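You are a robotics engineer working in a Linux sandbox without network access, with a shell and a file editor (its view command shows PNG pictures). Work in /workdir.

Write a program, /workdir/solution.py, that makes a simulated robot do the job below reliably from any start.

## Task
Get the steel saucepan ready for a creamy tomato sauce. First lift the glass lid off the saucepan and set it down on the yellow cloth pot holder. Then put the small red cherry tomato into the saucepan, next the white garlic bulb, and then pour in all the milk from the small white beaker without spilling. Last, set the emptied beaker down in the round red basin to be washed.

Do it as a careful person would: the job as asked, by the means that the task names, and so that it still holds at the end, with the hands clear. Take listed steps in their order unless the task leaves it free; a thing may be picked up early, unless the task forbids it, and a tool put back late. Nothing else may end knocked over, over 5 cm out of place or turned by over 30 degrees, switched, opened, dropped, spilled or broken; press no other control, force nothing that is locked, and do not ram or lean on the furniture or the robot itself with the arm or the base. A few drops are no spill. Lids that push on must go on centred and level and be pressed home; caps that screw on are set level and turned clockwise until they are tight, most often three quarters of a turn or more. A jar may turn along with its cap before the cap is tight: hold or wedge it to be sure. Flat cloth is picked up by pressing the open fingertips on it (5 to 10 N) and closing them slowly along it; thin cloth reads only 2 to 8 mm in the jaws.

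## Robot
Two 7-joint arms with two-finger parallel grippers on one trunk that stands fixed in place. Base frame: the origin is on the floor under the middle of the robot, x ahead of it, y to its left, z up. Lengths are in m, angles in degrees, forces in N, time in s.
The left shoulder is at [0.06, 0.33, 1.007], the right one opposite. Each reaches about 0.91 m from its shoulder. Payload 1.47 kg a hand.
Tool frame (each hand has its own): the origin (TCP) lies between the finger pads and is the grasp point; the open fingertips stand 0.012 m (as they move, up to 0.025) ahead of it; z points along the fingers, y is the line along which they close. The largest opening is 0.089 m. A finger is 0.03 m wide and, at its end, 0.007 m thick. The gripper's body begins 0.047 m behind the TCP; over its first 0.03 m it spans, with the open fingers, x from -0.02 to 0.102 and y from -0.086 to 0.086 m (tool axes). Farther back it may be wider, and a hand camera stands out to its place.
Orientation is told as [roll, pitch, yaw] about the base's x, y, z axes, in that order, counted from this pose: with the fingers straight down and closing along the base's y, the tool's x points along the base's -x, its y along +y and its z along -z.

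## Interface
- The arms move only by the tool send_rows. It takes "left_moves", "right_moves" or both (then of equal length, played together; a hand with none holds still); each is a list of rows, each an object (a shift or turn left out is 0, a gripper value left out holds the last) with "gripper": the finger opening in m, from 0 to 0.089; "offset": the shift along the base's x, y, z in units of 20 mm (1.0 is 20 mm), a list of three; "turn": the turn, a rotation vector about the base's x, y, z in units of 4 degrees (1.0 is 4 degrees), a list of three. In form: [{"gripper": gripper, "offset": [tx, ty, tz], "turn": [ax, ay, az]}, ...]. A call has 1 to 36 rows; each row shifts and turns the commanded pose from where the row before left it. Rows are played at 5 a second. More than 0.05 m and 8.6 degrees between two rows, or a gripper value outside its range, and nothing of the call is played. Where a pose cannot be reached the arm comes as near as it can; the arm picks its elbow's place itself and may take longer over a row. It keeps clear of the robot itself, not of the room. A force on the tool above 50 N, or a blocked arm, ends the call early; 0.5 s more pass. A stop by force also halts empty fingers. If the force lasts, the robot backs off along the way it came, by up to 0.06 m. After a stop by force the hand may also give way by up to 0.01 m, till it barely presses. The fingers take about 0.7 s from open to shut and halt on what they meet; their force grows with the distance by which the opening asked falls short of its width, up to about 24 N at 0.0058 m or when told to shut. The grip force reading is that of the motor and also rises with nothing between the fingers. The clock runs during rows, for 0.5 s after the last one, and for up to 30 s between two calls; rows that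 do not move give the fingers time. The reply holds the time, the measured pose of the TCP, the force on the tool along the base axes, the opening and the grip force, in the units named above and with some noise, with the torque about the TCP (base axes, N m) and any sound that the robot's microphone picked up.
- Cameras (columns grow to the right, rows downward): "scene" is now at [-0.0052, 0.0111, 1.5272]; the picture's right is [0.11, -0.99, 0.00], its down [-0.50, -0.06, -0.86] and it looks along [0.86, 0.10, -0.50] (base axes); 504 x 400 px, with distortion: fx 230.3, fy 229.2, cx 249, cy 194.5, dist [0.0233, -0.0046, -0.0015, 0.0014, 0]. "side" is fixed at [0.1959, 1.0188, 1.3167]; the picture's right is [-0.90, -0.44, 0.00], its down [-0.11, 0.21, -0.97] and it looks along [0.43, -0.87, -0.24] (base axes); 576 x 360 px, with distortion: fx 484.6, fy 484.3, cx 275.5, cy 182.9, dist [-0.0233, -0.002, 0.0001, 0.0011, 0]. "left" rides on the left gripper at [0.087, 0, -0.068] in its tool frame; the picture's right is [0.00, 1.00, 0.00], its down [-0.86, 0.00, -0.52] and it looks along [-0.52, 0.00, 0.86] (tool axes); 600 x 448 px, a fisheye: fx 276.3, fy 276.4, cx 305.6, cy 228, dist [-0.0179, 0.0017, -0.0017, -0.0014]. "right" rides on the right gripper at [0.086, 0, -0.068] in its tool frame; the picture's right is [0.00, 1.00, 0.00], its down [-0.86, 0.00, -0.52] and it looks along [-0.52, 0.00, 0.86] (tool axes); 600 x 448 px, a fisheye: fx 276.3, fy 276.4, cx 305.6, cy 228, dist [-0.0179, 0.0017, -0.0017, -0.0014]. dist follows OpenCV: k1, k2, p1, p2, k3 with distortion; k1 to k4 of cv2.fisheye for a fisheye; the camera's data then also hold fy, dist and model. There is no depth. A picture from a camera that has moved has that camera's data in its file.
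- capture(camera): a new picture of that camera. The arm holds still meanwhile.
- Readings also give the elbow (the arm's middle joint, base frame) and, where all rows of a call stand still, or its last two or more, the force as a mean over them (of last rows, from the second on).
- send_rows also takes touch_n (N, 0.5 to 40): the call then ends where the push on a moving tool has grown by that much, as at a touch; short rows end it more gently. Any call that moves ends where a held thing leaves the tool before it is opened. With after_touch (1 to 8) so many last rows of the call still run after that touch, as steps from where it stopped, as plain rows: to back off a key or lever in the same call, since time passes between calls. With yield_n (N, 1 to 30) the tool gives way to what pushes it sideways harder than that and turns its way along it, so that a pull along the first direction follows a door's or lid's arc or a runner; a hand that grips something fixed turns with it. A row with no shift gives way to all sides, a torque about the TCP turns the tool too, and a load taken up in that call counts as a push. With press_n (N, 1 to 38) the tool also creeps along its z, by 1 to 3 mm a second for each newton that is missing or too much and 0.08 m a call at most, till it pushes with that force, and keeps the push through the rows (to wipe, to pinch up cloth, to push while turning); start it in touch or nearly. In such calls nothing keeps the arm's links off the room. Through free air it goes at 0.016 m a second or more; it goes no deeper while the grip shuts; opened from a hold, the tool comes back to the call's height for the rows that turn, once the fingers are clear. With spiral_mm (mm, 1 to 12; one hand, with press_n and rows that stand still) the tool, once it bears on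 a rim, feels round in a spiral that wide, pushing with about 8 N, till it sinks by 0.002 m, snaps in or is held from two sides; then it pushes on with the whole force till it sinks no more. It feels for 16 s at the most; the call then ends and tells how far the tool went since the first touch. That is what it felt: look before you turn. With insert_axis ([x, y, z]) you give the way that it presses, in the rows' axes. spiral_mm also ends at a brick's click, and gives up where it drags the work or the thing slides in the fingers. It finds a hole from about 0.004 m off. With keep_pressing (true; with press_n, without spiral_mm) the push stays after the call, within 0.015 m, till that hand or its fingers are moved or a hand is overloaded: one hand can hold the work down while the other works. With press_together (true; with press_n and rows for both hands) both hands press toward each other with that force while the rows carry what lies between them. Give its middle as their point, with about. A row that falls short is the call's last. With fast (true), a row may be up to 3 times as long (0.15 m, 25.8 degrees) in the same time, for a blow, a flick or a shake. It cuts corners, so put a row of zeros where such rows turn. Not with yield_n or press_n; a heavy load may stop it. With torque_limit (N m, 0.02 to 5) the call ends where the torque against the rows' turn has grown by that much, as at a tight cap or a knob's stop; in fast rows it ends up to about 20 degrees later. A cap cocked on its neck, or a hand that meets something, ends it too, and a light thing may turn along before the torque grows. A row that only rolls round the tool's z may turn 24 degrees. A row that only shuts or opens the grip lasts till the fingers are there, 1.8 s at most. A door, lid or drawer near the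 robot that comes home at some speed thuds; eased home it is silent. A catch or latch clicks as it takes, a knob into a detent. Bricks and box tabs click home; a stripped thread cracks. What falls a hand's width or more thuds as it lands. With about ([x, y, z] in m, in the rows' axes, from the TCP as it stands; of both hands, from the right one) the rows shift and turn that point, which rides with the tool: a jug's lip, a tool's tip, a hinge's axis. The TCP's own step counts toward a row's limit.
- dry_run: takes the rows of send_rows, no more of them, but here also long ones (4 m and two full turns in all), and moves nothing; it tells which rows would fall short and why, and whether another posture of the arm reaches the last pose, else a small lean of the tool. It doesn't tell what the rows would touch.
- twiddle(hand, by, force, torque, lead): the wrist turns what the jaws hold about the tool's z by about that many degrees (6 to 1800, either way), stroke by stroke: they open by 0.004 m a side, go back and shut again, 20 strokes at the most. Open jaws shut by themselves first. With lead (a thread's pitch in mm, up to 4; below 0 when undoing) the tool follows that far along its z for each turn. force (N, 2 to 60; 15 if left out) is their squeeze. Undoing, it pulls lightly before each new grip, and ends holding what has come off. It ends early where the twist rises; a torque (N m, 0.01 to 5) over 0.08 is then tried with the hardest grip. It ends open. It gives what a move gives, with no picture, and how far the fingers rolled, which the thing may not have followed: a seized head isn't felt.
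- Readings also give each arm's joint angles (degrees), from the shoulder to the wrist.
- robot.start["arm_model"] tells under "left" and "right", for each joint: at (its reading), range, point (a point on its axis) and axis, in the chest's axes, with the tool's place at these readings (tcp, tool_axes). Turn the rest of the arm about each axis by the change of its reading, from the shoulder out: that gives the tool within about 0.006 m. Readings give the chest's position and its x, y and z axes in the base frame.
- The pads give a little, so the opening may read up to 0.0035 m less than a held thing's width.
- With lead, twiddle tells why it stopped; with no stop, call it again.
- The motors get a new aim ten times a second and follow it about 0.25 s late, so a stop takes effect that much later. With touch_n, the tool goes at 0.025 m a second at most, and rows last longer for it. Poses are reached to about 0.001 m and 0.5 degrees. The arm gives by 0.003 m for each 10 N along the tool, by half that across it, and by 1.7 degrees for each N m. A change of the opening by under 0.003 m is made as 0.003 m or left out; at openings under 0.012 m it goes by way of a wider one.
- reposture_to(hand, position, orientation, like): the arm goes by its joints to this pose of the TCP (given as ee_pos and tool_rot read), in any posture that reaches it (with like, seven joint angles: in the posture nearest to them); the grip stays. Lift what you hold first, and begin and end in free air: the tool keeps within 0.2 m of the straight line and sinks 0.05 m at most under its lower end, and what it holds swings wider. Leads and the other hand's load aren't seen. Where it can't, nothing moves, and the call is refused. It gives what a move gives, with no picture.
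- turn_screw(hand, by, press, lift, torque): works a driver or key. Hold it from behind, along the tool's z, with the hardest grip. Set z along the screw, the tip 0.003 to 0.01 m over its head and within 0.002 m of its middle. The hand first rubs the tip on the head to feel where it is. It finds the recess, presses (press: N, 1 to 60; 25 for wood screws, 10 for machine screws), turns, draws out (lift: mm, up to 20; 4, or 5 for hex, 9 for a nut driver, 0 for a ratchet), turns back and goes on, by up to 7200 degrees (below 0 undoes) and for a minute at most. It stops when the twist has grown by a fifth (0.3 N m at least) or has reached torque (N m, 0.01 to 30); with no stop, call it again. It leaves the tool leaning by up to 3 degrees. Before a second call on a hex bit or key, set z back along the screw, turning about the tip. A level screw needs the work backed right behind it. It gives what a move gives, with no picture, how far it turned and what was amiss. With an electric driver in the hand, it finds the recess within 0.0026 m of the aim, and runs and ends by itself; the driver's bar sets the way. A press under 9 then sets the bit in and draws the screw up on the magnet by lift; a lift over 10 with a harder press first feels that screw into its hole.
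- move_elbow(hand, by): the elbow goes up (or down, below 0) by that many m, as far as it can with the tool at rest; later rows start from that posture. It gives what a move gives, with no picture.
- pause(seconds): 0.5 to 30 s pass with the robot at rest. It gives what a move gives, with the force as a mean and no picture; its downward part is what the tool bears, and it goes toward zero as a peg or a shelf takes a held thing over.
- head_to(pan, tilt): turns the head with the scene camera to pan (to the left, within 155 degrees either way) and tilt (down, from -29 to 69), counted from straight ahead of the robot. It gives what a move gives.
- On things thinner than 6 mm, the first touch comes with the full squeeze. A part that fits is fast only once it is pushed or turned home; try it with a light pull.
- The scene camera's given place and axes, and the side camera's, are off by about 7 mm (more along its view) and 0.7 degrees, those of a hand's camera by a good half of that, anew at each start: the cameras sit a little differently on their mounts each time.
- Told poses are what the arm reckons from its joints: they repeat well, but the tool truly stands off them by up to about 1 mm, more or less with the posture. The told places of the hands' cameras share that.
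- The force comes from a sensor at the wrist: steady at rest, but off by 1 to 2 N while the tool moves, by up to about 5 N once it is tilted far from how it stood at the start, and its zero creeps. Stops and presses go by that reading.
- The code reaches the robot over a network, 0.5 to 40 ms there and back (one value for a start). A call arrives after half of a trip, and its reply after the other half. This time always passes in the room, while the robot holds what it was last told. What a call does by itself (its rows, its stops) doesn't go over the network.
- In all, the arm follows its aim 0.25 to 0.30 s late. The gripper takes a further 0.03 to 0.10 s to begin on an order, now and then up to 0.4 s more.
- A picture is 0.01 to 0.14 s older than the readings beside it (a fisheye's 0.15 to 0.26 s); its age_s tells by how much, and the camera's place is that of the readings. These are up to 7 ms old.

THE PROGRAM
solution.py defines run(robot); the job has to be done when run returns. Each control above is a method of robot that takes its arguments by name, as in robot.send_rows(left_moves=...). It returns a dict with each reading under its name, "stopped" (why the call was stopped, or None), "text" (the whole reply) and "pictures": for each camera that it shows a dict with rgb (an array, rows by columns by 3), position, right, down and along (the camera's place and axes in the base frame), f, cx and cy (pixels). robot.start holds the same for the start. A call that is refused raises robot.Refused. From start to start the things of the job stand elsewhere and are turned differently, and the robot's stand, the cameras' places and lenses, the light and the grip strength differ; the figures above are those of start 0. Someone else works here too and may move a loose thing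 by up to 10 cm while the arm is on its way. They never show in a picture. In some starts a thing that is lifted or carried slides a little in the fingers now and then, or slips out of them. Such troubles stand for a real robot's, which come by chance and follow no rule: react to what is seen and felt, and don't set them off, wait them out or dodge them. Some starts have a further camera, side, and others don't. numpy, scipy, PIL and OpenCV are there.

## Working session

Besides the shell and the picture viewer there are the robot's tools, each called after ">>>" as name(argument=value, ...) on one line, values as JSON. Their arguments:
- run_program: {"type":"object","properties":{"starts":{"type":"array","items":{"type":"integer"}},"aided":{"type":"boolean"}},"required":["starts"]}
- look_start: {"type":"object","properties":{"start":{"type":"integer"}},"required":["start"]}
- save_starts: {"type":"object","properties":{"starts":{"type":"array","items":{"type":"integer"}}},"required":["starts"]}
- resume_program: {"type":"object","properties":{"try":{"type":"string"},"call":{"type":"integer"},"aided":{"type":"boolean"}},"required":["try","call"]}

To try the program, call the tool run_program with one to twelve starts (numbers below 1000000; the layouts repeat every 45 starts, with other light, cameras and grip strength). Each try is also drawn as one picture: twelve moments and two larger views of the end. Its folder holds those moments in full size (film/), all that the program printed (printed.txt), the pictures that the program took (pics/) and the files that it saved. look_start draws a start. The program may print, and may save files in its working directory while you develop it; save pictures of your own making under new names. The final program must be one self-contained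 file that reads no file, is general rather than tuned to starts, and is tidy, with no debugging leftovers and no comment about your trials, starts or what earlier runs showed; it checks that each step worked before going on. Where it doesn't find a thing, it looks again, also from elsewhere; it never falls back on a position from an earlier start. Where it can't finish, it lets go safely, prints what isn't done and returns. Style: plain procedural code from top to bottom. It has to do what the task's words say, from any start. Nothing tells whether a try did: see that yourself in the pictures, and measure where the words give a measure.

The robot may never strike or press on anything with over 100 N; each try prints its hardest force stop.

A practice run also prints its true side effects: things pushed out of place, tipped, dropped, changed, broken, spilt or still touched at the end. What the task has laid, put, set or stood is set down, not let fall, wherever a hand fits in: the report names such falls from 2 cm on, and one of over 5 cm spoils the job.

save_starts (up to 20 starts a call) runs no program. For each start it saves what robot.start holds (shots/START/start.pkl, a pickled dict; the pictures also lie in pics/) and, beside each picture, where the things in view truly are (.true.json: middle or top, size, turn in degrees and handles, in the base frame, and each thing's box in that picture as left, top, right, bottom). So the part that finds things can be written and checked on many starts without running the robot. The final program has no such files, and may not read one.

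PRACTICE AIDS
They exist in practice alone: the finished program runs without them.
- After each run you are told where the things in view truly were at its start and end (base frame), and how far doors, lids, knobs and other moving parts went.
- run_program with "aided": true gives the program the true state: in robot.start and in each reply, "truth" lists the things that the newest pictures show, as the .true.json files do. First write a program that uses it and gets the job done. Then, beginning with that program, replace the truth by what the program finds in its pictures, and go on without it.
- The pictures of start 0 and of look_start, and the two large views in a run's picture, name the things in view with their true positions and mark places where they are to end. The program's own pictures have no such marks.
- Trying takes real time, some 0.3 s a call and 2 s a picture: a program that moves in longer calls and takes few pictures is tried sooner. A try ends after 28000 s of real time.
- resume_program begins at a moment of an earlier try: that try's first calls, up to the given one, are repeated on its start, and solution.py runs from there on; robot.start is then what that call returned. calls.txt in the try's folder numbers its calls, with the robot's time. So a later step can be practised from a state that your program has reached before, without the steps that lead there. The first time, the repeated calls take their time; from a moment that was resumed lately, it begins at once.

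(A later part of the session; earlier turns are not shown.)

```bash
cd /workdir && cat dev/p1_head.py dev/p2_arm.py
```

```text
"""Get the saucepan ready: lid onto the pot holder, tomato and garlic into the pan,
milk poured in, beaker into the basin.

All that is known of the robot and the counter lives in one dict, `cell`. A place is
the middle of a thing's foot in the base frame; a pose is (TCP, tool axes as columns);
a route is a list of poses. Lengths are in m, angles in degrees unless said otherwise.
"""
import functools
import itertools

import cv2
import numpy as np
from scipy.spatial.transform import Rotation

UP = np.array([0.0, 0.0, 1.0])
FINGERS_DOWN = np.diag([-1.0, 1.0, -1.0])
OTHER = {"left": "right", "right": "left"}
OPEN = 0.089
HAND_CAMERA = np.array([0.087, 0.0, -0.068])

# The kitchen: the counter's height, thickness and depth, and the wall shelf above it.
COUNTER = 0.90
SLAB = 0.04
COUNTER_DEPTH = 0.60
SHELF_UNDERSIDE = 1.41
SHELF_SETBACK = 0.17

# Where the hands survey the counter from: (hand, distance to the left, distance in from the edge).
STATIONS = [("left", 0.13, -0.03), ("right", -0.2, -0.03), ("right", 0.0, -0.03), ("right", -0.4, 0.0),
            ("left", -0.05, 0.0), ("left", 0.35, 0.0), ("left", 0.15, 0.1), ("right", -0.15, 0.1)]
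STATION_HEIGHT = 0.29

# Ways for a swinging arm to pass over things and under the shelf: (raising of the shoulder, folding of the elbow).
DETOURS = [(0, 0), (6, 0), (12, 18), (12, 0), (20, 30), (20, 15), (20, 0), (30, 45), (30, 20), (30, 0)]

# The job's steps as (thing, goal); the beaker is emptied into the pan on its way.
STEPS = [("lid", "cloth"), ("tomato", "pan"), ("garlic", "pan"), ("beaker", "basin")]

# The things of the job, each after those that it may stand on or be hidden by.
THINGS = ("basin", "pan", "lid", "cloth", "beaker", "tomato", "garlic")

# Round things as (radius, height) lines, and half the thickness of those lines.
BODY = {
    "pan": ([(0.080, 0.010), (0.082, 0.094), (0.087, 0.095)], 0.002),
    "basin": ([(0.075, 0.005), (0.128, 0.070)], 0.002),
    "beaker": ([(0.028, 0.002), (0.033, 0.070), (0.036, 0.083), (0.0, 0.083)], 0.002),
    "lid": ([(0.076, 0.005), (0.085, 0.012), (0.04, 0.027), (0.0, 0.031), (0.0, 0.054), (0.015, 0.054)], 0.005),
    "garlic": ([(0.006, 0.022), (0.0, 0.029)], 0.022),
    "tomato": ([(0.001, 0.013), (0.0, 0.014)], 0.014),
}

# Circles (radius, height) that show as edges in a picture.
RIMS = {
    "pan": [(0.081, 0.090), (0.088, 0.093)],
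    "basin": [(0.1315, 0.071)],
    "beaker": [(0.035, 0.085), (0.0408, 0.085)],
    "lid": [(0.079, 0.011), (0.0895, 0.011), (0.02, 0.054)],
}

# Height above the counter at which a thing comes to rest in or on another.
FLOOR = {"counter": 0.0, "pan": 0.003, "basin": 0.004, "cloth": 0.010}
LID_ON_PAN = 0.086
PAN_RIM = 0.097
BEAKER_RIM = (0.036, 0.085)
CLOTH = np.array([0.198, 0.1, 0.008])
FIRST_LIFT = 0.025
POUR_TILT = 110
POUR_POSES = 16
DRAINING_ROWS = 55  # how long the tipped beaker is held for the film of milk to run off
LAST_BIT = 0.012  # the end of each set-down, made by touch

# How each thing is held: the height gripped, its width there, the opening on the way in, how far
# the fingertips reach below that height, how far from the pads' lower edge it sits, the room kept
# under it in case it slides, the height it travels at, and the tool pitches in order of liking.
GRIP = {
    "lid": dict(height=0.052, width=0.040, opening=0.075, drop=0.0145, edge=0.010, slack=0.012, travel=0.132,
                pitches=(45, 38, 55, 31, 25)),
    "tomato": dict(height=0.013, width=0.028, opening=0.055, drop=0.011, edge=0.015, slack=0.0, travel=0.12,
                   pitches=(90, 83, 76)),
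    "garlic": dict(height=0.022, width=0.056, opening=0.082, drop=0.011, edge=0.015, slack=0.0, travel=0.12,
                   pitches=(83, 90, 76, 69)),
    "beaker": dict(height=0.052, width=0.073, opening=OPEN, drop=0.016, edge=0.015, slack=0.012, travel=0.147,
                   pitches=(39, 35, 31, 27)),
}
FROM_THE_SIDE = ("lid", "beaker")


class Stuck(Exception):
    """A step of the job cannot be completed."""


class Setback(Stuck):
    """An attempt has failed, and another may be made."""


# ---------------------------------------------------------------- the arms' geometry

def turn_matrix(vector):
    return cv2.Rodrigues(vector)[0]


def turn_between(a, b):
    """The rotation vector (radians) that takes axes a to axes b."""
    return cv2.Rodrigues(b @ a.T)[0].ravel()


def heading(azimuth):
    return np.array([np.cos(np.radians(azimuth)), np.sin(np.radians(azimuth)), 0.0 * azimuth])


def bearing(vector):
    return np.degrees(np.arctan2(vector[1], vector[0]))


def apart(a, b):
    """Distance of two places as seen from above."""
    return float(np.hypot(a[0] - b[0], a[1] - b[1]))


def aim(azimuth, pitch, roll=0.0):
    """Tool axes with the fingers pitched down by `pitch`; without roll the camera is on top."""
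    first, second, third = np.radians([azimuth, 90 + pitch, 180 + roll])
    return turn_matrix(first * UP) @ turn_matrix(np.array([0.0, second, 0.0])) @ turn_matrix(third * UP)


def read_arm(start, hand):
    told = start["arm_model"][hand]
    chest, axes = np.array(start["chest position"]), np.array(start["chest axes"])
    joint_axes = np.array(told["axis"]) @ axes
    return dict(at=np.radians(told["at"]), range=np.radians(told["range"]),
                points=chest + np.array(told["point"]) @ axes,
                axes=joint_axes / np.linalg.norm(joint_axes, axis=1, keepdims=True),
                tcp=chest + np.array(told["tcp"]) @ axes,
                tool=Rotation.from_matrix((np.array(told["tool_axes"]) @ axes).T).as_matrix())


def forward(arm, joints):
    """The tool's pose, and a point on and the direction of each joint's axis."""
    turn, shift, points, axes = np.eye(3), np.zeros(3), [], []
    for point, axis, angle in zip(arm["points"], arm["axes"], joints - arm["at"]):
        points.append(turn @ point + shift)
        axes.append(turn @ axis)
        turn = turn @ turn_matrix(axis * angle)
        shift = points[-1] - turn @ point
    return (turn @ arm["tcp"] + shift, turn @ arm["tool"]), np.array(points), np.array(axes)


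def inverse(arm, joints, pose):
    """Joint angles (radians) for a pose by the least motion from `joints`, or None."""
    for _ in range(25):
        (tcp, tool), points, axes = forward(arm, joints)
        error = np.concatenate([pose[0] - tcp, turn_between(tool, pose[1])])
        if np.abs(error).max() < 5e-4:
            return joints
        jacobian = np.vstack([np.cross(axes, tcp - points).T, axes.T])
        step = jacobian.T @ np.linalg.solve(jacobian @ jacobian.T + 1e-4 * np.eye(6), error)
        joints = joints + step * min(1.0, 0.4 / np.abs(step).max())
    return None


def within_stretch(arm, pose):
    """Whether the wrist, which circles the tool's axis, can be near enough to the shoulder."""
    shoulder = (arm["points"][0] - pose[0]) @ pose[1]
    return np.hypot(np.hypot(shoulder[0], shoulder[1]) - 0.076, shoulder[2] + 0.247) < 0.645


def posture(arm, pose):
    """The posture for a pose with the elbow up and the wrist not flipped over, or None."""
    wrist = pose[0] - 0.25 * pose[1][:, 2] - arm["points"][0]
    swing = np.radians(bearing(wrist + 0.1 * (pose[0] - arm["points"][0]))) * arm["axes"][0][2]
    for lean, bend in (0.0, 0.7), (-0.6, 1.3), (0.5, 0.3):
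        joints = inverse(arm, np.array([swing, lean, 0.0, 1.9, 0.0, bend, 0.0]), pose)
        if joints is None or abs(joints[4]) < 1.9:
            return joints
    return None


def blend(a, b, share):
    """The pose that share of the way from pose a to pose b."""
    return a[0] + share * (b[0] - a[0]), turn_matrix(share * turn_between(a[1], b[1])) @ a[1]


def steps_between(a, b, metres, degrees):
    turn = np.degrees(np.linalg.norm(turn_between(a[1], b[1])))
    return int(np.ceil(max(np.linalg.norm(b[0] - a[0]) / metres, turn / degrees, 1)))


def shifted(pose, shift):
    return pose[0] + shift, pose[1]


def fingertips(opening):
    """How far ahead of the TCP the fingertips stand."""
    return np.interp(opening, [0.0, 0.03, 0.056, 0.075, OPEN], [0.025, 0.024, 0.021, 0.0165, 0.012])


def chain(corners, spacing):
    corners = np.array(corners, float)
    return np.vstack([np.linspace(a, b, int(np.linalg.norm(b - a) / spacing) + 2)
                      for a, b in zip(corners, corners[1:])])


def tool_balls(opening):
    """The gripper as balls (x, y, z, radius) in the tool frame."""
    tip, pad = fingertips(opening), opening / 2
    knuckle = [np.interp(opening, [0.03, 0.056, OPEN], v) for v in ([0.065, 0.075, 0.086], [-0.048, -0.055, -0.07])]
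    finger = chain([(0.012, pad + 0.004, tip - 0.003, 0.003), (0.012, pad + 0.010, tip - 0.015, 0.003),
                    (0.012, pad + 0.014, tip - 0.045, 0.003), (0.005, knuckle[0] - 0.003, knuckle[1], 0.003),
                    (0.005, 0.05, knuckle[1] - 0.04, 0.003)], 0.009)
    palm = chain([(0.017, 0.0, -0.055, 0.008), (0.017, 0.043, -0.055, 0.008), (0.022, 0.03, -0.15, 0.014)], 0.014)
    quarter = np.vstack([finger, palm])
    middle = chain([(0.095, 0, -0.08, 0.019), (0.02, 0, -0.13, 0.016),
                    (0, 0, -0.17, 0.042), (0, 0, -0.26, 0.045)], 0.02)
    housing = chain([(-0.05, -0.008, -0.086, 0.009), (-0.05, -0.008, -0.114, 0.009),
                     (-0.05, 0.008, -0.114, 0.009), (-0.05, 0.008, -0.086, 0.009)], 0.01)
    return np.vstack([quarter * (x, y, 1, 1) for x in (1, -1) for y in (1, -1)] + [middle, housing])


def thing_balls(name, grip_point, grip_axes):
    """A held thing as balls in the tool frame; `grip_axes` are the tool's when it stood upright."""
    line, thickness = BODY[name]
    rings = [heading(angle) * radius + UP * (height - GRIP[name]["height"])
             for radius, height in chain(line, 0.015) for angle in np.linspace(0, 360, int(radius * 350) + 2)[1:]]
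    return np.c_[np.array(rings) @ grip_axes + grip_point, np.full(len(rings), thickness)]


def placed(balls, pose):
    return np.column_stack([balls[:, :3] @ pose[1].T + pose[0], balls[:, 3]])


def link_balls(points, axes):
    """The forearm and wrist as balls in the base frame."""
    forearm = points[3] + np.outer([0, 0.2, 0.4, 0.6, 0.8], points[5] - points[3])
    centres = np.vstack([forearm, points[5] + np.outer([-0.03, 0.03], axes[5]), points[6]])
    return np.column_stack([centres, np.full(len(centres), 0.048)])


def inset(cell, points):
    """How far in from the counter's front edge these points lie."""
    return np.asarray(points)[..., :3] @ cell["inward"] - cell["edge"]


def gap_to_things(cell, balls, skip=()):
    """The least distance between these balls and the things on the counter, up to 0.08."""
    least = 0.08
    for name, place in cell["places"].items():
        if name in skip or name not in BODY:
            continue
        line, thickness = np.array(BODY[name][0]), BODY[name][1]
        flat = np.hypot(balls[:, 0] - place[0], balls[:, 1] - place[1]) + 1j * (balls[:, 2] - place[2])
        near = np.maximum(flat.real - line[:, 0].max(), flat.imag - line[:, 1].max()) < least + thickness + balls[:, 3]
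        if near.any():
            corners = line[:, :1] + 1j * line[:, 1:]
            offsets, sides = flat[near] - corners[:-1], np.diff(corners, axis=0)
            gaps = np.abs(offsets - np.clip((offsets / sides).real, 0, 1) * sides) - balls[near, 3]
            least = min(least, gaps.min() - thickness)
    return least


def gap_to_room(cell, balls):
    """The least distance between these balls and the counter or the shelf."""
    depth, height = inset(cell, balls), balls[:, 2]
    to_counter = np.hypot(np.maximum(-depth, 0), np.maximum(height - COUNTER, 0))
    to_shelf = np.hypot(np.maximum(SHELF_SETBACK - depth, 0), np.maximum(SHELF_UNDERSIDE - height, 0))
    return (np.minimum(to_counter, to_shelf) - balls[:, 3]).min()


def crowding(gap):
    """The cost of a gap between the hand, or its load, and a thing."""
    return np.inf if gap < 0.002 else max(0, 0.022 - gap) / 0.005


def strain(cell, hand, joints, balls, skip=()):
    """The cost of a posture: zero with room to spare, infinite at a limit or a collision."""
    arm = cell["arms"][hand]
    if joints is None:
        return np.inf
    pose, points, axes = forward(arm, joints)
    links = link_balls(points, axes)
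    to_limit = np.degrees(np.minimum(joints - arm["range"][:, 0], arm["range"][:, 1] - joints).min())
    bend = np.degrees(joints[3])
    link_gap = min(gap_to_room(cell, links), gap_to_things(cell, links, skip))
    if to_limit < 5 or bend < 28 or link_gap < 0.008:
        return np.inf
    # Near a singular posture the arm trembles enough to slop the milk.
    steadiness = np.linalg.svd(np.hstack([np.cross(axes, pose[0] - points) / 0.3, axes]), compute_uv=False)[-1]
    return (max(0, 20 - to_limit) / 10 + (max(0, 62 - bend) / 6) ** 2 + max(0, 0.03 - link_gap) / 0.01
            + (max(0, 0.22 - steadiness) / 0.055) ** 2 + crowding(gap_to_things(cell, placed(balls, pose), skip)))


def rehearse(cell, hand, joints, route, balls, skip=(), limit=np.inf):
    """The worst strain along a route, from `joints` if given; infinite once it reaches `limit`."""
    arm = cell["arms"][hand]
    if crowding(gap_to_things(cell, placed(balls, route[-1]), skip)) >= limit:
        return np.inf
    if not all(within_stretch(arm, pose) for pose in route):
        return np.inf
    joints, worst = posture(arm, route[0]) if joints is None else joints, 0.0
    if joints is None:
        return np.inf
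    for a, b in zip([forward(arm, joints)[0]] + route, route):
        count = steps_between(a, b, 0.02, 10)
        for step in range(1, count + 1):
            joints = inverse(arm, joints, blend(a, b, step / count))
            worst = max(worst, strain(cell, hand, joints, balls, skip))
            if worst >= limit:
                return np.inf
    return worst


# ---------------------------------------------------------------- moving the arms

def tool_pose(cell, hand):
    turn = Rotation.from_euler("xyz", cell["now"][hand + "_tool_rot"], degrees=True)
    return np.array(cell["now"][hand + "_ee_pos"]), turn.as_matrix() @ FINGERS_DOWN


def joint_angles(cell, hand):
    return np.radians(cell["now"][hand + "_joint angles"])


def width(cell, hand):
    return cell["now"][hand + "_width"]


def rows_through(poses):
    return [{"offset": ((b[0] - a[0]) / 0.02).tolist(), "turn": (np.degrees(turn_between(a[1], b[1])) / 4).tolist()}
            for a, b in zip(poses, poses[1:])]


def play(cell, hand, rows, **options):
    """Send rows; tell whether all of them were played."""
    for first in range(0, len(rows), 36):
        cell["now"] = cell["robot"].send_rows(**{hand + "_moves": rows[first:first + 36]}, **options)
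        if cell["now"]["stopped"]:
            return False
    return True


def move(cell, hand, goal, pace=1.0, **options):
    """Go straight to a pose, easing in and out; tell whether the tool got there."""
    start = tool_pose(cell, hand)
    count = steps_between(start, goal, 0.022 * pace, 4.5 * pace) + 1
    count = max(min(count, 36), steps_between(start, goal, 0.03, 5.3))
    shares = (1 - np.cos(np.linspace(0, np.pi, count + 1))) / 2
    played = play(cell, hand, rows_through([blend(start, goal, share) for share in shares]), **options)
    return played and steps_between(tool_pose(cell, hand), goal, 0.008, 4) == 1


def creep(cell, hand, shift, force):
    """Move slowly until the tool bears on something; tell whether it did."""
    count = int(np.ceil(np.linalg.norm(shift) / 0.0015))
    return not play(cell, hand, [{"offset": (shift / count / 0.02).tolist()}] * count, touch_n=force)


def set_opening(cell, hand, opening):
    """Bring the fingers to an opening in small steps."""
    count = int(abs(opening - width(cell, hand)) / 0.012) + 1
    values = np.linspace(width(cell, hand), opening, count + 1)[1:]
    play(cell, hand, [{"gripper": float(np.clip(value, 0, OPEN))} for value in values] + [{}] * 2)


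def swing_is_free(cell, hand, start, end):
    balls = tool_balls(OPEN)
    for share in np.linspace(0, 1, 25)[2:]:
        pose, points, axes = forward(cell["arms"][hand], start + share * (end - start))
        everything = np.vstack([placed(balls, pose), link_balls(points, axes)])
        if min(gap_to_room(cell, everything), gap_to_things(cell, everything)) < 0.008:
            return False
    return True


def swing_by_joints(cell, hand, end, leg_size):
    """Go to a posture in short legs, so that the arm keeps to the way that was checked; tell whether it got there."""
    start = joint_angles(cell, hand)
    legs = int(np.abs(end - start)[:6].max() / np.radians(leg_size)) + 1
    for joints in np.linspace(start, end, legs + 1)[1:]:
        tcp, tool = forward(cell["arms"][hand], joints)[0]
        angles = Rotation.from_matrix(tool @ FINGERS_DOWN).as_euler("xyz", degrees=True)
        try:
            cell["now"] = cell["robot"].reposture_to(hand=hand, position=tcp.tolist(), orientation=angles.tolist(),
                                                     like=np.degrees(joints).tolist())
        except cell["robot"].Refused:
            return False
        if cell["now"]["stopped"]:
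            raise Setback(f"the {hand} arm was stopped: {cell['now']['stopped']}")
    return True


def swing(cell, hand, pose):
    """Take the empty hand to a pose in the elbow-up posture, raising or folding the arm on the way if need be."""
    end = posture(cell["arms"][hand], pose)
    for (lift, fold), leg_size in itertools.product(DETOURS, (50, 15)):
        start, detour = joint_angles(cell, hand), np.radians([0, -lift, 0, fold, 0, 0, 0])
        way = [start, start + detour, end + detour, end] if lift else [start, end]
        if (all(swing_is_free(cell, hand, a, b) for a, b in zip(way, way[1:]))
                and all(swing_by_joints(cell, hand, joints, leg_size) for joints in way[1:])):
            return
    raise Setback(f"the {hand} arm has no free way")


def park(cell, hand):
    """Fold the arm out to its own side, clear of the counter and of the head's view."""
    if hand in cell["parked"]:
        return
    azimuth = bearing(cell["inward"]) + (65 if hand == "left" else -65)
    shoulder = cell["arms"][hand]["points"][0]
    swing(cell, hand, (shoulder + 0.34 * heading(azimuth) + 0.17 * UP, aim(azimuth, 70)))
    cell["parked"].add(hand)


def bring(cell, hand, pose):
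    """Park the other arm and bring this one out."""
    park(cell, OTHER[hand])
    cell["parked"].discard(hand)
    swing(cell, hand, pose)
```

```bash
cd /workdir && cat dev/p3_see.py
```

```text
# ---------------------------------------------------------------- reading pictures

def project(view, points):
    """Where points of the base frame lie in a picture, as column + 1j * row."""
    axes = np.array([view["right"], view["down"], view["along"]], np.float32)
    x, y, z = np.moveaxis((points - view["position"]).astype(np.float32) @ axes.T, -1, 0)
    k, radius = np.float32(view["dist"]), np.hypot(x, y) + np.float32(1e-9)
    spread = np.arctan2(radius, z) if view["model"] == "fisheye" else np.minimum(radius / np.maximum(z, 1e-3), 2)
    scale = spread * (1 + spread ** 2 * (k[0] + k[1] * spread ** 2)) / radius
    return view["f"] * scale * x + view["cx"] + 1j * (view["fy"] * scale * y + view["cy"])


def view_of(picture):
    """A picture with the layers that the search reads.

    Brightness and colours are on a log scale, so that their steps do not depend on the light; "tint" tells
    white from the greenish counter. "edge" is complex: an edge's strength, and twice its direction. "clear"
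    marks the usable pixels, and "enough" is the share of a shape that has to lie on them to count in full."""
    logs = np.log(cv2.GaussianBlur(picture["rgb"].astype(np.float32), (0, 0), 0.9) + 10)
    red, blue = (cv2.GaussianBlur(logs[..., channel] - logs[..., 1], (0, 0), 1.0) for channel in (0, 2))
    light, red, blue = (layer - np.median(layer) for layer in (logs.mean(axis=2), red, blue))
    slopes = [cv2.Sobel(layer, cv2.CV_32F, 1, 0) + 1j * cv2.Sobel(layer, cv2.CV_32F, 0, 1)
              for layer in (light, red, blue)]
    edge = sum(slope ** 2 for slope in slopes) / (sum(abs(slope) ** 2 for slope in slopes) + 0.2 ** 2)
    rows, columns = light.shape
    clear = cv2.circle(np.zeros_like(light), (columns // 2, rows // 2), columns // 2 - 8, 1, -1)
    clear[[0, -1]] = 0
    return dict(picture, light=light, red=red, yellow=-blue, navy=blue - red, tint=red + blue,
                edge=edge, clear=clear, enough=1.0)


def blank_out(view, points, margin=10):
    """Leave the part of the picture that these points span out of account."""
    pixels = project(view, points)
    hull = cv2.convexHull(np.column_stack([pixels.real, pixels.imag]).astype(np.int32))
    cv2.fillConvexPoly(view["clear"], hull, 0)
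    cv2.polylines(view["clear"], [hull], True, 0, margin)


def blank_out_hand(view, pose, opening):
    pad, tip = opening / 2, fingertips(opening)
    finger = (-0.015, 0.015), (pad, pad + 0.009), (tip, tip - 0.04)
    knuckle = (-0.015, 0.015), (pad - 0.005, pad + 0.03), (tip - 0.035, tip - 0.07)
    palm = (-0.02, 0.022), (0.0, 0.045), (-0.047, -0.07)
    for box, side in itertools.product((finger, knuckle, palm), (1, -1)):
        blank_out(view, np.array(list(itertools.product(*box))) * (1, side, 1) @ pose[1].T + pose[0])


def blank_out_thing(view, name, foot):
    """Blank out a thing; of the glass lid only the rim and the knob."""
    def rings(line):
        return np.array([circles(foot[None] + height * UP, radius)[0] for radius, height in line])

    line, thickness = BODY[name]
    if name == "lid":
        rim = rings([(0.074, 0.0), (0.078, 0.014), (0.09, 0.011)])
        for first in range(24):
            blank_out(view, rim[:, first:first + 2].reshape(-1, 3), 3)
        line = line[-1:]
    corners = [(radius + thickness, height + rise * thickness) for radius, height in line for rise in (-0.5, 0.5)]
    blank_out(view, rings(corners).reshape(-1, 3))


def read(layer, pixels):
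    rows = np.clip(pixels.imag + 0.5, 0, layer.shape[0] - 1).astype(np.int32)
    columns = np.clip(pixels.real + 0.5, 0, layer.shape[1] - 1).astype(np.int32)
    return layer[rows, columns]


def mean_in_view(view, values, clear):
    return (values * clear).mean(axis=-1) / np.maximum(clear.mean(axis=-1), view["enough"])


def edge_matches(view, lines):
    """For each stretch of these lines, how well the picture's edge follows it (-1 to 1) and whether it is in view."""
    pixels = project(view, lines)
    middles, ways = (pixels[..., 1:] + pixels[..., :-1]) / 2, np.diff(pixels) + np.float32(1e-6)
    return -(read(view["edge"], middles) * ways.conj() / ways).real, read(view["clear"], middles)


def edge_along(view, lines):
    return mean_in_view(view, *edge_matches(view, lines))


def step_across(view, layer, inner, outer, full):
    """How much higher a layer is at inner points than at the outer ones beside them: 1 from `full` on."""
    inner, outer = project(view, inner), project(view, outer)
    steps = np.clip((read(view[layer], inner) - read(view[layer], outer)) / full, -1, 1)
    return mean_in_view(view, steps, read(view["clear"], inner) * read(view["clear"], outer))


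def circles(centres, radius, count=24):
    return centres[:, None] + radius * heading(np.linspace(0, 360, count + 1)).T


def outlines(view, centres, radius):
    """The circles that balls around these centres show to the camera."""
    sight = centres - view["position"]
    across = np.cross(sight, view["down"])
    axes = np.stack([across, np.cross(sight, across)], axis=1)
    axes /= np.linalg.norm(axes, axis=2, keepdims=True)
    return centres[:, None] + circles(np.zeros((1, 3)), radius)[..., :2] @ axes


def lattice(*ranges):
    return np.stack(np.meshgrid(*ranges), axis=-1).reshape(-1, len(ranges))


def climb(score, points, step, axes):
    """(score, point) of the best point, searching ever more finely along these axes around the best of `points`."""
    around = lattice(*[(-1, 0, 1)] * len(axes)) @ axes
    for keep in (40, 15, 5, 2):
        step /= 2
        points = (points[np.argsort(-score(points))[:keep], None] + step * around).reshape(-1, points.shape[1])
    scores = score(points)
    return scores.max(), points[scores.argmax()]


def rims_at(view, name, feet):
    return np.mean([edge_along(view, circles(feet + height * UP, radius, 40)) for radius, height in RIMS[name]], axis=0)


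def likeness(view, name, feet):
    """How much the picture looks as if the thing stood at each of these places, up to 1."""
    def level_step(layer, height, inner, outer, full):
        return step_across(view, layer, circles(feet + height * UP, inner), circles(feet + height * UP, outer), full)

    if name == "cloth":
        face = lattice(np.linspace(-0.48, 0.48, 14), np.linspace(-0.46, 0.46, 7), [1]) * CLOTH
        yellow = np.clip((view["yellow"] - 0.4) / 0.2, -1, 1) * view["clear"]
        turned = [face @ turn_matrix(np.radians(angle) * UP) for angle in range(0, 180, 6)]
        return 3 * np.max([read(yellow, project(view, feet[:, None] + spots)).mean(axis=1) for spots in turned], axis=0)
    if name == "tomato":
        inner, skin, outer = (outlines(view, feet + 0.013 * UP, radius) for radius in (0.01, 0.0148, 0.019))
        return 0.65 * step_across(view, "red", inner, outer, 0.45) + 0.35 * edge_along(view, skin)
    if name == "garlic":
        inner, *lobes, outer = (outlines(view, feet + 0.016 * UP, radius)
                                for radius in (0.021, 0.0245, 0.026, 0.0275, 0.029, 0.032))
        matches, clear = edge_matches(view, np.array(lobes))
        core = project(view, outlines(view, feet + 0.022 * UP, 0.015))
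        pale = (abs(read(view["red"], core)) + abs(read(view["yellow"], core)) < 0.8).mean(axis=-1)
        bright = np.clip(read(view["light"], core).mean(axis=-1), -0.3, 0.3)
        return pale * (1.6 * mean_in_view(view, matches.max(axis=0), clear[-1]) + 0.4 * bright
                       + 0.65 * step_across(view, "tint", inner, outer, 0.07)) - 0.92
    if name == "basin":
        return 0.5 * rims_at(view, name, feet) + 0.5 * level_step("red", 0.07, 0.124, 0.139, 0.45)
    if name == "beaker":
        return 0.8 * rims_at(view, name, feet) + 0.2 * level_step("light", 0.085, 0.038, 0.03, 0.15)
    return 1.15 * rims_at(view, name, feet)


def camera_error(view, pose, opening):
    """(score, shift in the tool frame) of a hand's camera against its told place, from where the fingers show."""
    pad, tip = opening / 2, fingertips(opening)
    finger = chain([(0.015, pad + 0.007, tip - 0.015), (0.015, pad + 0.007, tip), (0.015, pad + 0.002, tip),
                    (0.014, pad, tip - 0.001), (-0.014, pad, tip - 0.001), (-0.014, pad, tip - 0.025)], 0.002)
    fingers = np.array([finger, finger * (1, -1, 1)])
    return climb(lambda shifts: edge_along(view, (fingers - shifts[:, None, None]) @ pose[1].T + pose[0]).mean(axis=1),
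                 lattice(*[np.linspace(-0.014, 0.014, 21)] * 3), 0.0014, np.eye(3))


# ---------------------------------------------------------------- finding things

def level_lines(lines, sides, height):
    """Points at these distances to the left along level lines, each given as (azimuth in radians, distance)."""
    inward = heading(np.degrees(lines[:, 0])).T[:, None]
    return lines[:, 1, None, None] * inward + sides[:, None] * np.cross(UP, inward) + UP * height


def cabinet_line(view):
    """(score, line) where the counter's slab meets the blue cabinets."""
    def score(lines):
        points = level_lines(lines, np.linspace(-0.6, 0.6, 60), COUNTER - SLAB)
        blue_below = step_across(view, "navy", points - 0.015 * UP, points + 0.015 * UP, 0.35)
        return (blue_below + edge_along(view, points)) / 2

    return climb(score, lattice(np.arange(-1.5, 1.5, 0.02), np.arange(0.3, 0.9, 0.01)), 0.02, np.eye(2))


def find_counter(cell):
    """Find the counter's front edge roughly with the head's camera, turning the head until it shows."""
    robot = cell["robot"]
    picture = robot.start["pictures"]["scene"]
    for pan in (0, 40, -40, 80, -80, None):
        score, (azimuth, cell["edge"]) = cabinet_line(view_of(picture))
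        cell["inward"] = heading(np.degrees(azimuth))
        if score > 0.35:
            return
        if pan is not None:
            cell["now"] = robot.head_to(pan=pan, tilt=45)
            picture = robot.capture(camera="scene")["pictures"]["scene"]
    raise Stuck("the counter is not in sight")


def refine_edge(cell, view):
    """Correct the counter's edge from a hand's view straight down on it."""
    sides = view["position"] @ np.cross(UP, cell["inward"]) + np.linspace(-0.35, 0.35, 60)
    near = lattice(np.arange(-0.05, 0.051, 0.004), np.arange(-0.045, 0.046, 0.002))
    score, line = climb(lambda lines: edge_along(view, level_lines(lines, sides, COUNTER)),
                        near + (np.radians(bearing(cell["inward"])), cell["edge"]), 0.003, np.eye(2))
    if score > 0.5:
        cell["inward"], cell["edge"] = heading(np.degrees(line[0])), line[1]


def on_counter(cell, depth, side):
    """The points of the counter that lie so far in from its edge and so far to the left."""
    return (np.multiply.outer(cell["edge"] + depth, cell["inward"])
            + np.multiply.outer(side, np.cross(UP, cell["inward"])) + UP * COUNTER)


def slant(view, name, feet):
    """How far from straight down the camera looks at a thing in these places, as a tangent."""
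    sight = view["position"] - feet - UP * (RIMS[name][0][1] if name in RIMS else 0.0)
    return np.hypot(sight[..., 0], sight[..., 1]) / np.maximum(sight[..., 2], 1e-3)


def possible_places(cell, view, name, anywhere):
    """Places in steep view where a thing may stand: near its last place, or anywhere on the counter."""
    step = 0.012 if name == "cloth" else 0.004
    if anywhere or name not in cell["places"]:
        feet = on_counter(cell, *lattice(np.arange(0, COUNTER_DEPTH, step), np.arange(-0.8, 0.8, step)).T)
    else:
        feet = cell["places"][name] * (1, 1, 0) + lattice(*[np.arange(-0.132, 0.133, step)] * 2, [COUNTER])
    for support in ("cloth", "basin", "pan"):
        if name in GRIP and support in cell["places"]:
            over = np.hypot(*(feet - cell["places"][support])[:, :2].T) < 0.08
            feet[over, 2] = COUNTER + (LID_ON_PAN if (name, support) == ("lid", "pan") else FLOOR[support])
    depth = inset(cell, feet)
    return feet[(slant(view, name, feet) < 1.27) & (depth > 0) & (depth < (0.48 if name == "basin" else 0.38))], step


def search(cell, view, name, anywhere):
    """(score, place) of the best match for a thing. Where it was before, it may be half hidden and a poorer match."""
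    def score(feet):
        moved = np.hypot(*(feet - cell["places"].get(name, np.inf))[:, :2].T)
        credit = np.interp(moved, [0.0, 0.0149, 0.015, 0.12, 0.15], [0.17, 0.125, 0.0, 0.0, -0.05])
        return likeness(dict(view, enough=np.where(moved < 0.015, 0.4, 0.8)), name, feet) + credit

    feet, step = possible_places(cell, view, name, anywhere)
    if len(feet):
        best, place = climb(score, feet, step, np.eye(3)[:2])
        if slant(view, name, place) < 1.15:
            return best, place
    return 0.0, None


def hand_view(cell, hand):
    """A new picture of a hand's camera, with the camera's place corrected."""
    view = view_of(cell["robot"].capture(camera=hand)["pictures"][hand])
    pose = tool_pose(cell, hand)
    if cell["cameras"][hand][0] < 0.75 and not cell["load"]:
        cell["cameras"][hand] = max(cell["cameras"][hand], camera_error(view, pose, width(cell, hand)),
                                    key=lambda pair: pair[0])
    return dict(view, position=view["position"] + pose[1] @ cell["cameras"][hand][1])


def look(cell, hand, lost=(), view=None):
    """Update the places from a hand's camera, searching the whole counter for lost things; return the names seen.

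    A place is kept if it stems from a better view and this one agrees with it."""
    view, pose, load, seen = view or hand_view(cell, hand), tool_pose(cell, hand), cell["load"], set()
    blank_out_hand(view, pose, width(cell, hand))
    if load:
        blank_out_thing(view, load["name"], foot_of(load, pose))
    for name in THINGS:
        if load and load["name"] == name:
            continue
        score, place = search(cell, view, name, name in lost)
        cell["doubts"][name] += 0.0002
        if score > 0.63 or (score > 0.5 and name in cell["places"] and apart(place, cell["places"][name]) < 0.015):
            seen.add(name)
            sight = view["position"] - place
            doubt = (0.01 if score > 0.75 else 0.02) * np.linalg.norm(sight) ** 3 / sight[2] ** 2
            if doubt < cell["doubts"][name] or apart(place, cell["places"][name]) > 0.003 + 2 * doubt:
                cell["places"][name], cell["doubts"][name] = place, doubt
            if name in ("lid", "beaker"):
                blank_out_thing(view, name, place)
    return seen


def is_hidden(cell, hand, name):
    """Whether another thing stands between a hand's camera and this one."""
    tcp, tool = tool_pose(cell, hand)
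    ray = chain([tcp + tool @ HAND_CAMERA, cell["places"][name] + UP * GRIP[name]["height"]], 0.005)
    return gap_to_things(cell, np.column_stack([ray, np.zeros(len(ray))]), [name]) < 0.012


def held_beaker(view, foot):
    """(score, place) of the beaker in the fingers, which were thought to hold it at `foot`."""
    feet = foot + lattice(*[np.arange(-0.012, 0.0121, 0.002)] * 2, np.arange(-0.034, 0.0101, 0.002))
    return climb(functools.partial(rims_at, view, "beaker"), feet, 0.002, np.eye(3))


def is_drained(cell):
    """Whether the hand's camera sees the held beaker's dark bottom, which milk would cover."""
    load = cell["load"]
    view = hand_view(cell, load["hand"])
    foot = held_beaker(view, foot_of(load, tool_pose(cell, load["hand"])))[1]
    bottom, rim = (np.median(read(view["light"], project(view, circles(foot[None] + height * UP, radius))))
                   for radius, height in ((0.012, 0.005), (0.038, 0.085)))
    return bottom - rim < -0.75


def survey(cell, names):
    """Look down on the counter from one point after another until these things are seen; return those that are not."""
    lost = set(names)
    last_places = [cell["places"][name] for name in lost if name in cell["places"]]
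    stations = [(hand, on_counter(cell, depth, side) + STATION_HEIGHT * UP) for hand, side, depth in STATIONS]
    stations.sort(key=lambda station: sum(apart(station[1], place) for place in last_places))
    for hand, spot in stations:
        pose = spot, aim((bearing(cell["inward"]) + outward(cell, hand, spot)) / 2, 50)
        if lost and rehearse(cell, hand, None, [pose], tool_balls(OPEN)) < 10:
            try:
                bring(cell, hand, pose)
            except Setback:
                continue
            set_opening(cell, hand, OPEN)
            view = hand_view(cell, hand)
            if not cell["places"]:
                refine_edge(cell, view)
            lost -= look(cell, hand, lost, view)
    return lost


def find(cell, names, hand=None):
    """Bring the places of these things up to date, first from where a hand is, then from elsewhere."""
    lost = set(names) - (look(cell, hand) if hand else set())
    for name in survey(cell, lost):
        known = name in cell["places"] and "pan" in cell["places"]
        hidden_in_pan = known and name in ("tomato", "garlic") and lies_in(cell, name, "pan")
        if not hidden_in_pan:
            raise Stuck(f"the {name} is nowhere to be seen")
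```

```bash
cd /workdir && cat dev/p4_plan.py
```

```text
# ---------------------------------------------------------------- choosing hands, grips and routes

def cheapest(options, judge):
    """Of (cost, option) pairs, the cheapest once judge(option, limit) is added; (inf, None) if none will do."""
    best = np.inf, None
    for cost, option in sorted(options, key=lambda pair: pair[0]):
        if cost >= best[0] - 0.2:
            break
        cost += judge(option, best[0] - cost)
        if cost < best[0]:
            best = cost, option
    return best


def outward(cell, hand, place):
    return bearing(place - cell["arms"][hand]["points"][0])


def grip_point(name, pitch):
    """Where in the tool frame a thing is held, with the fingers as deep as its shape allows."""
    grip, angle = GRIP[name], np.radians(pitch)
    past = (grip["drop"] - grip["edge"] * np.cos(angle)) / np.sin(angle)
    return np.array([grip["edge"] - 0.015, 0.0, fingertips(grip["width"]) - past])


def holding_pose(name, place, point, axes):
    return place + UP * GRIP[name]["height"] - axes @ point, axes


def foot_of(load, pose):
    return pose[0] + pose[1] @ load["point"] - UP * GRIP[load["name"]]["height"]


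def tool_turns(cell, hand, place, pitch, side):
    """(cost, tool axes) for holding a thing at a place: with the wrist bent to one side, or from above if that is 0."""
    azimuth = outward(cell, hand, place)
    if side:
        return [(abs(turn - 30) / 40, aim(azimuth + side * turn, pitch)) for turn in range(-10, 101, 10)]
    return [(abs(roll) / 90, aim(azimuth, pitch, roll)) for roll in range(-120, 121, 15)
            if abs(np.sin(np.radians(roll))) * (90 - pitch) < 11]


def hover_over(cell, hand, pose):
    """The pose from which a hand looks at a grip and comes down to it."""
    pull = pose[1][:, 2] * (1, 1, 0) * 0.05 + heading(outward(cell, hand, pose[0])) * 0.035
    return pose[0] * (1, 1, 0) - pull + UP * max(pose[0][2] + 0.07, COUNTER + 0.16), pose[1]


def way_in(cell, hand, pose):
    return [hover_over(cell, hand, pose), shifted(pose, -0.05 * pose[1][:, 2]), pose]


def plan_pick(cell, name, place, hand, pitch, side):
    """(cost, route) for the open hand, from hovering down to the grip."""
    point, balls = grip_point(name, pitch), tool_balls(GRIP[name]["opening"])
    options = [(cost, way_in(cell, hand, holding_pose(name, place, point, axes)))
               for cost, axes in tool_turns(cell, hand, place, pitch, side)]
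    return cheapest(options, lambda route, limit: rehearse(
        cell, hand, None, route + [shifted(route[-1], FIRST_LIFT * UP), route[0]], balls, [name], limit))


def load_of(name, hand, pitch, side, slide=0.0):
    """What is to be known of a thing that is held in this grip and has slid down in it by `slide`."""
    axes = aim(0, pitch)
    point = grip_point(name, pitch) - slide * axes[2]
    balls = np.vstack([tool_balls(GRIP[name]["width"] + 0.008), thing_balls(name, point, axes)])
    return dict(name=name, hand=hand, pitch=pitch, side=side, point=point, upright=axes[2], balls=balls,
                slide=slide, slack=GRIP[name]["slack"])


def travel_height(name):
    return COUNTER + GRIP[name]["travel"]


def plan_lift(cell, load, joints):
    """(cost, route) that raises a load to where it passes over the other things."""
    name, hand = load["name"], load["hand"]
    pose = forward(cell["arms"][hand], joints)[0]
    rise = max(0, travel_height(name) - foot_of(load, pose)[2]) * UP
    back = -heading(outward(cell, hand, pose[0]))
    options = [(pull / 0.05, [shifted(pose, rise + pull * back)]) for pull in (0.0, 0.025, 0.05, 0.075)]
    return cheapest(options, lambda route, limit: rehearse(cell, hand, joints, route, load["balls"], [name], limit))


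def spots_in(cell, hand, name, goal, place):
    """(cost, place) for the spots of a goal where a thing may be set down; the tomato leaves room for the garlic."""
    radii = {"cloth": (0.012,), "basin": (0.015, 0.03), "pan": (0.01, 0.02, 0.035, 0.045), "counter": ()}[goal]
    liked = 0.045 if (name, goal) == ("tomato", "pan") else 0.0
    azimuth = outward(cell, hand, place)
    shifts = [0 * UP] + [radius * heading(azimuth + turn) for radius in radii for turn in range(0, 360, 45)]
    return [(abs(np.linalg.norm(shift) - liked) / 0.012, (place + shift) * (1, 1, 0) + UP * (COUNTER + FLOOR[goal]))
            for shift in shifts]


def plan_place(cell, load, goal, place, joints=None):
    """(cost, route) to where the goal is in view past the load, on over it and nearly down; from `joints` if given."""
    name, hand, options = load["name"], load["hand"], []
    pitches = [load["pitch"]] if load["side"] else [90, 83, 76, 69, 62]
    skip = [name, "tomato"] if goal == "pan" else [name]
    for (cost, spot), pitch in itertools.product(spots_in(cell, hand, name, goal, place), pitches):
        for turn_cost, axes in tool_turns(cell, hand, spot, pitch, load["side"]):
            near = holding_pose(name, spot + UP * LAST_BIT, load["point"], axes)
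            above = holding_pose(name, spot + UP * (travel_height(name) - spot[2]), load["point"], axes)
            if within_stretch(cell["arms"][hand], above):
                tight = crowding(gap_to_things(cell, placed(load["balls"], shifted(near, -0.004 * UP)), skip))
                extra = turn_cost + abs(pitch - load["pitch"]) / 40 + 1.5 * tight
                if (name, goal) == ("garlic", "pan"):
                    extra += 15 * max(0, 1 - np.hypot(*((cell["places"]["tomato"] - spot) @ axes)[:2] / (0.05, 0.065)))
                route = [shifted(above, -0.08 * axes[:, 2] * (1, 1, 0)), above, near]
                options.append((cost + extra, (tight, route)))

    def judge(option, limit):
        tight, route = option
        return max(0, rehearse(cell, hand, joints, route, load["balls"], skip, limit + tight) - tight)

    cost, option = cheapest(options, judge)
    return cost, option and option[1]


def pouring_pose(cell, load, balls, axes, offset):
    """The lowest pose with these axes in which the milk runs into the pan, `offset` from its middle."""
    mouth = axes @ load["upright"]
    downhill = mouth * mouth[2] - UP
    rim_middle = axes @ load["point"] + mouth * (BEAKER_RIM[1] - GRIP["beaker"]["height"])
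    lip = rim_middle + BEAKER_RIM[0] * downhill / np.linalg.norm(downhill)
    flow = mouth * (1, 1, 0) / np.hypot(mouth[0], mouth[1])
    pose = cell["places"]["pan"] - 0.02 * flow + offset + UP * (PAN_RIM + 0.012) - lip, axes
    while (gap := gap_to_things(cell, placed(balls, pose), ["beaker"])) < 0.02:
        pose = shifted(pose, (0.022 - gap) * UP)
    return pose


def plan_pour(cell, load, joints=None):
    """(cost, route) from upright beside the pan, with the pan in view, through the roll that turns the mouth down."""
    pan, hand = cell["places"]["pan"], load["hand"]
    pitches = load["pitch"], min(load["pitch"], 64 - load["pitch"])
    sines, cosines = np.sin(np.radians(pitches)), np.cos(np.radians(pitches))
    full_roll = np.degrees(np.arccos((np.cos(np.radians(POUR_TILT)) - sines.prod()) / cosines.prod()))
    slid = load["point"] - GRIP["beaker"]["slack"] * load["upright"]
    balls = np.vstack([load["balls"], thing_balls("beaker", slid, aim(0, load["pitch"]))])
    options = [(abs(turn - 30) / 40 + short / 0.015, (outward(cell, hand, pan) + load["side"] * turn, sense, short))
               for turn in range(0, 91, 15) for sense in (1, -1) for short in (0.0, 0.015, 0.03)]

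    def route_for(way, sense, short):
        poses = [pouring_pose(cell, load, balls, aim(way, pitch, sense * roll), -short * heading(way))
                 for pitch, roll in zip(np.linspace(*pitches, POUR_POSES), np.linspace(10, full_roll, POUR_POSES))]
        beside = pan * (1, 1, 0) - 0.06 * heading(way) + 0.085 * heading(way + 90 * sense)
        upright = holding_pose("beaker", beside + travel_height("beaker") * UP, load["point"], aim(way, load["pitch"]))
        return [upright] + poses

    cost, option = cheapest(options, lambda option, limit: rehearse(
        cell, hand, joints, route_for(*option), load["balls"], ["beaker"], limit))
    return cost, option and route_for(*option)


def free_spots(cell, name):
    """(cost, place) for bare spots of the counter among the other things."""
    along, spots = np.cross(UP, cell["inward"]), []
    sides = [place @ along for place in cell["places"].values()]
    body = thing_balls(name, UP * GRIP[name]["height"], np.eye(3))
    for depth, side in itertools.product(np.arange(0.045, 0.3, 0.02), np.arange(min(sides), max(sides), 0.02)):
        spot = (cell["edge"] + depth) * cell["inward"] + side * along + UP * COUNTER
        room = gap_to_things(cell, placed(body, (spot, np.eye(3))), [name])
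        covered = any(apart(spot, cell["places"][other]) < 0.135 for other in ("cloth", "basin", "pan"))
        if room > 0.02 and not covered and inset(cell, body[:, :3] + spot).min() > 0.012:
            spots.append((max(0, 0.07 - room) / 0.012 + max(0, 0.1 - depth) / 0.025, spot))
    return spots


def stretch(cell, hand, place):
    """The cost of a place far from a hand's shoulder."""
    return max(0, apart(place, cell["arms"][hand]["points"][0]) - 0.64) / 0.03


def plan_transfer(cell, name, goal, failed=()):
    """(grip, None) for taking a thing to its goal, or (grip, spot) for leaving it where it can be taken on from.

    A grip is (hand, pitch, side); those that have failed are liked less."""
    grips = [(0.4 * rank + 1.5 * failed.count((hand, pitch, side)), (hand, pitch, side))
             for hand in OTHER for rank, pitch in enumerate(GRIP[name]["pitches"])
             for side in ((1, -1) if name in FROM_THE_SIDE else (0,))]
    here = cell["places"][name]

    @functools.cache
    def finishing(grip):
        load = load_of(name, *grip)
        cost = plan_place(cell, load, goal, cell["places"][goal])[0]
        return min(cost, 15) + plan_pour(cell, load)[0] if name == "beaker" and not cell["poured"] else cost

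    def best_grip(start, then):
        def judge(grip, limit):
            cost = plan_pick(cell, name, start, *grip)[0]
            return cost + then(grip) if cost < limit else np.inf
        return cheapest(grips, judge)

    def first_leg(spot):
        return best_grip(here, lambda grip: plan_place(cell, load_of(name, *grip), "counter", spot)[0])

    def both_legs(spot, limit):
        cost = best_grip(spot, finishing)[0]
        return cost + first_leg(spot)[0] if cost < limit else np.inf

    cost, grip = best_grip(here, finishing)
    if cost > 11:
        spots = [(price + sum(stretch(cell, hand, spot) for hand in OTHER), spot)
                 for price, spot in free_spots(cell, name)]
        relay_cost, spot = cheapest(sorted(spots, key=lambda pair: pair[0])[:12], both_legs)
        if relay_cost + 4 < cost:
            return first_leg(spot)[1], spot
    if grip is None:
        raise Stuck(f"no hand can take the {name} to the {goal}")
    return grip, None
```

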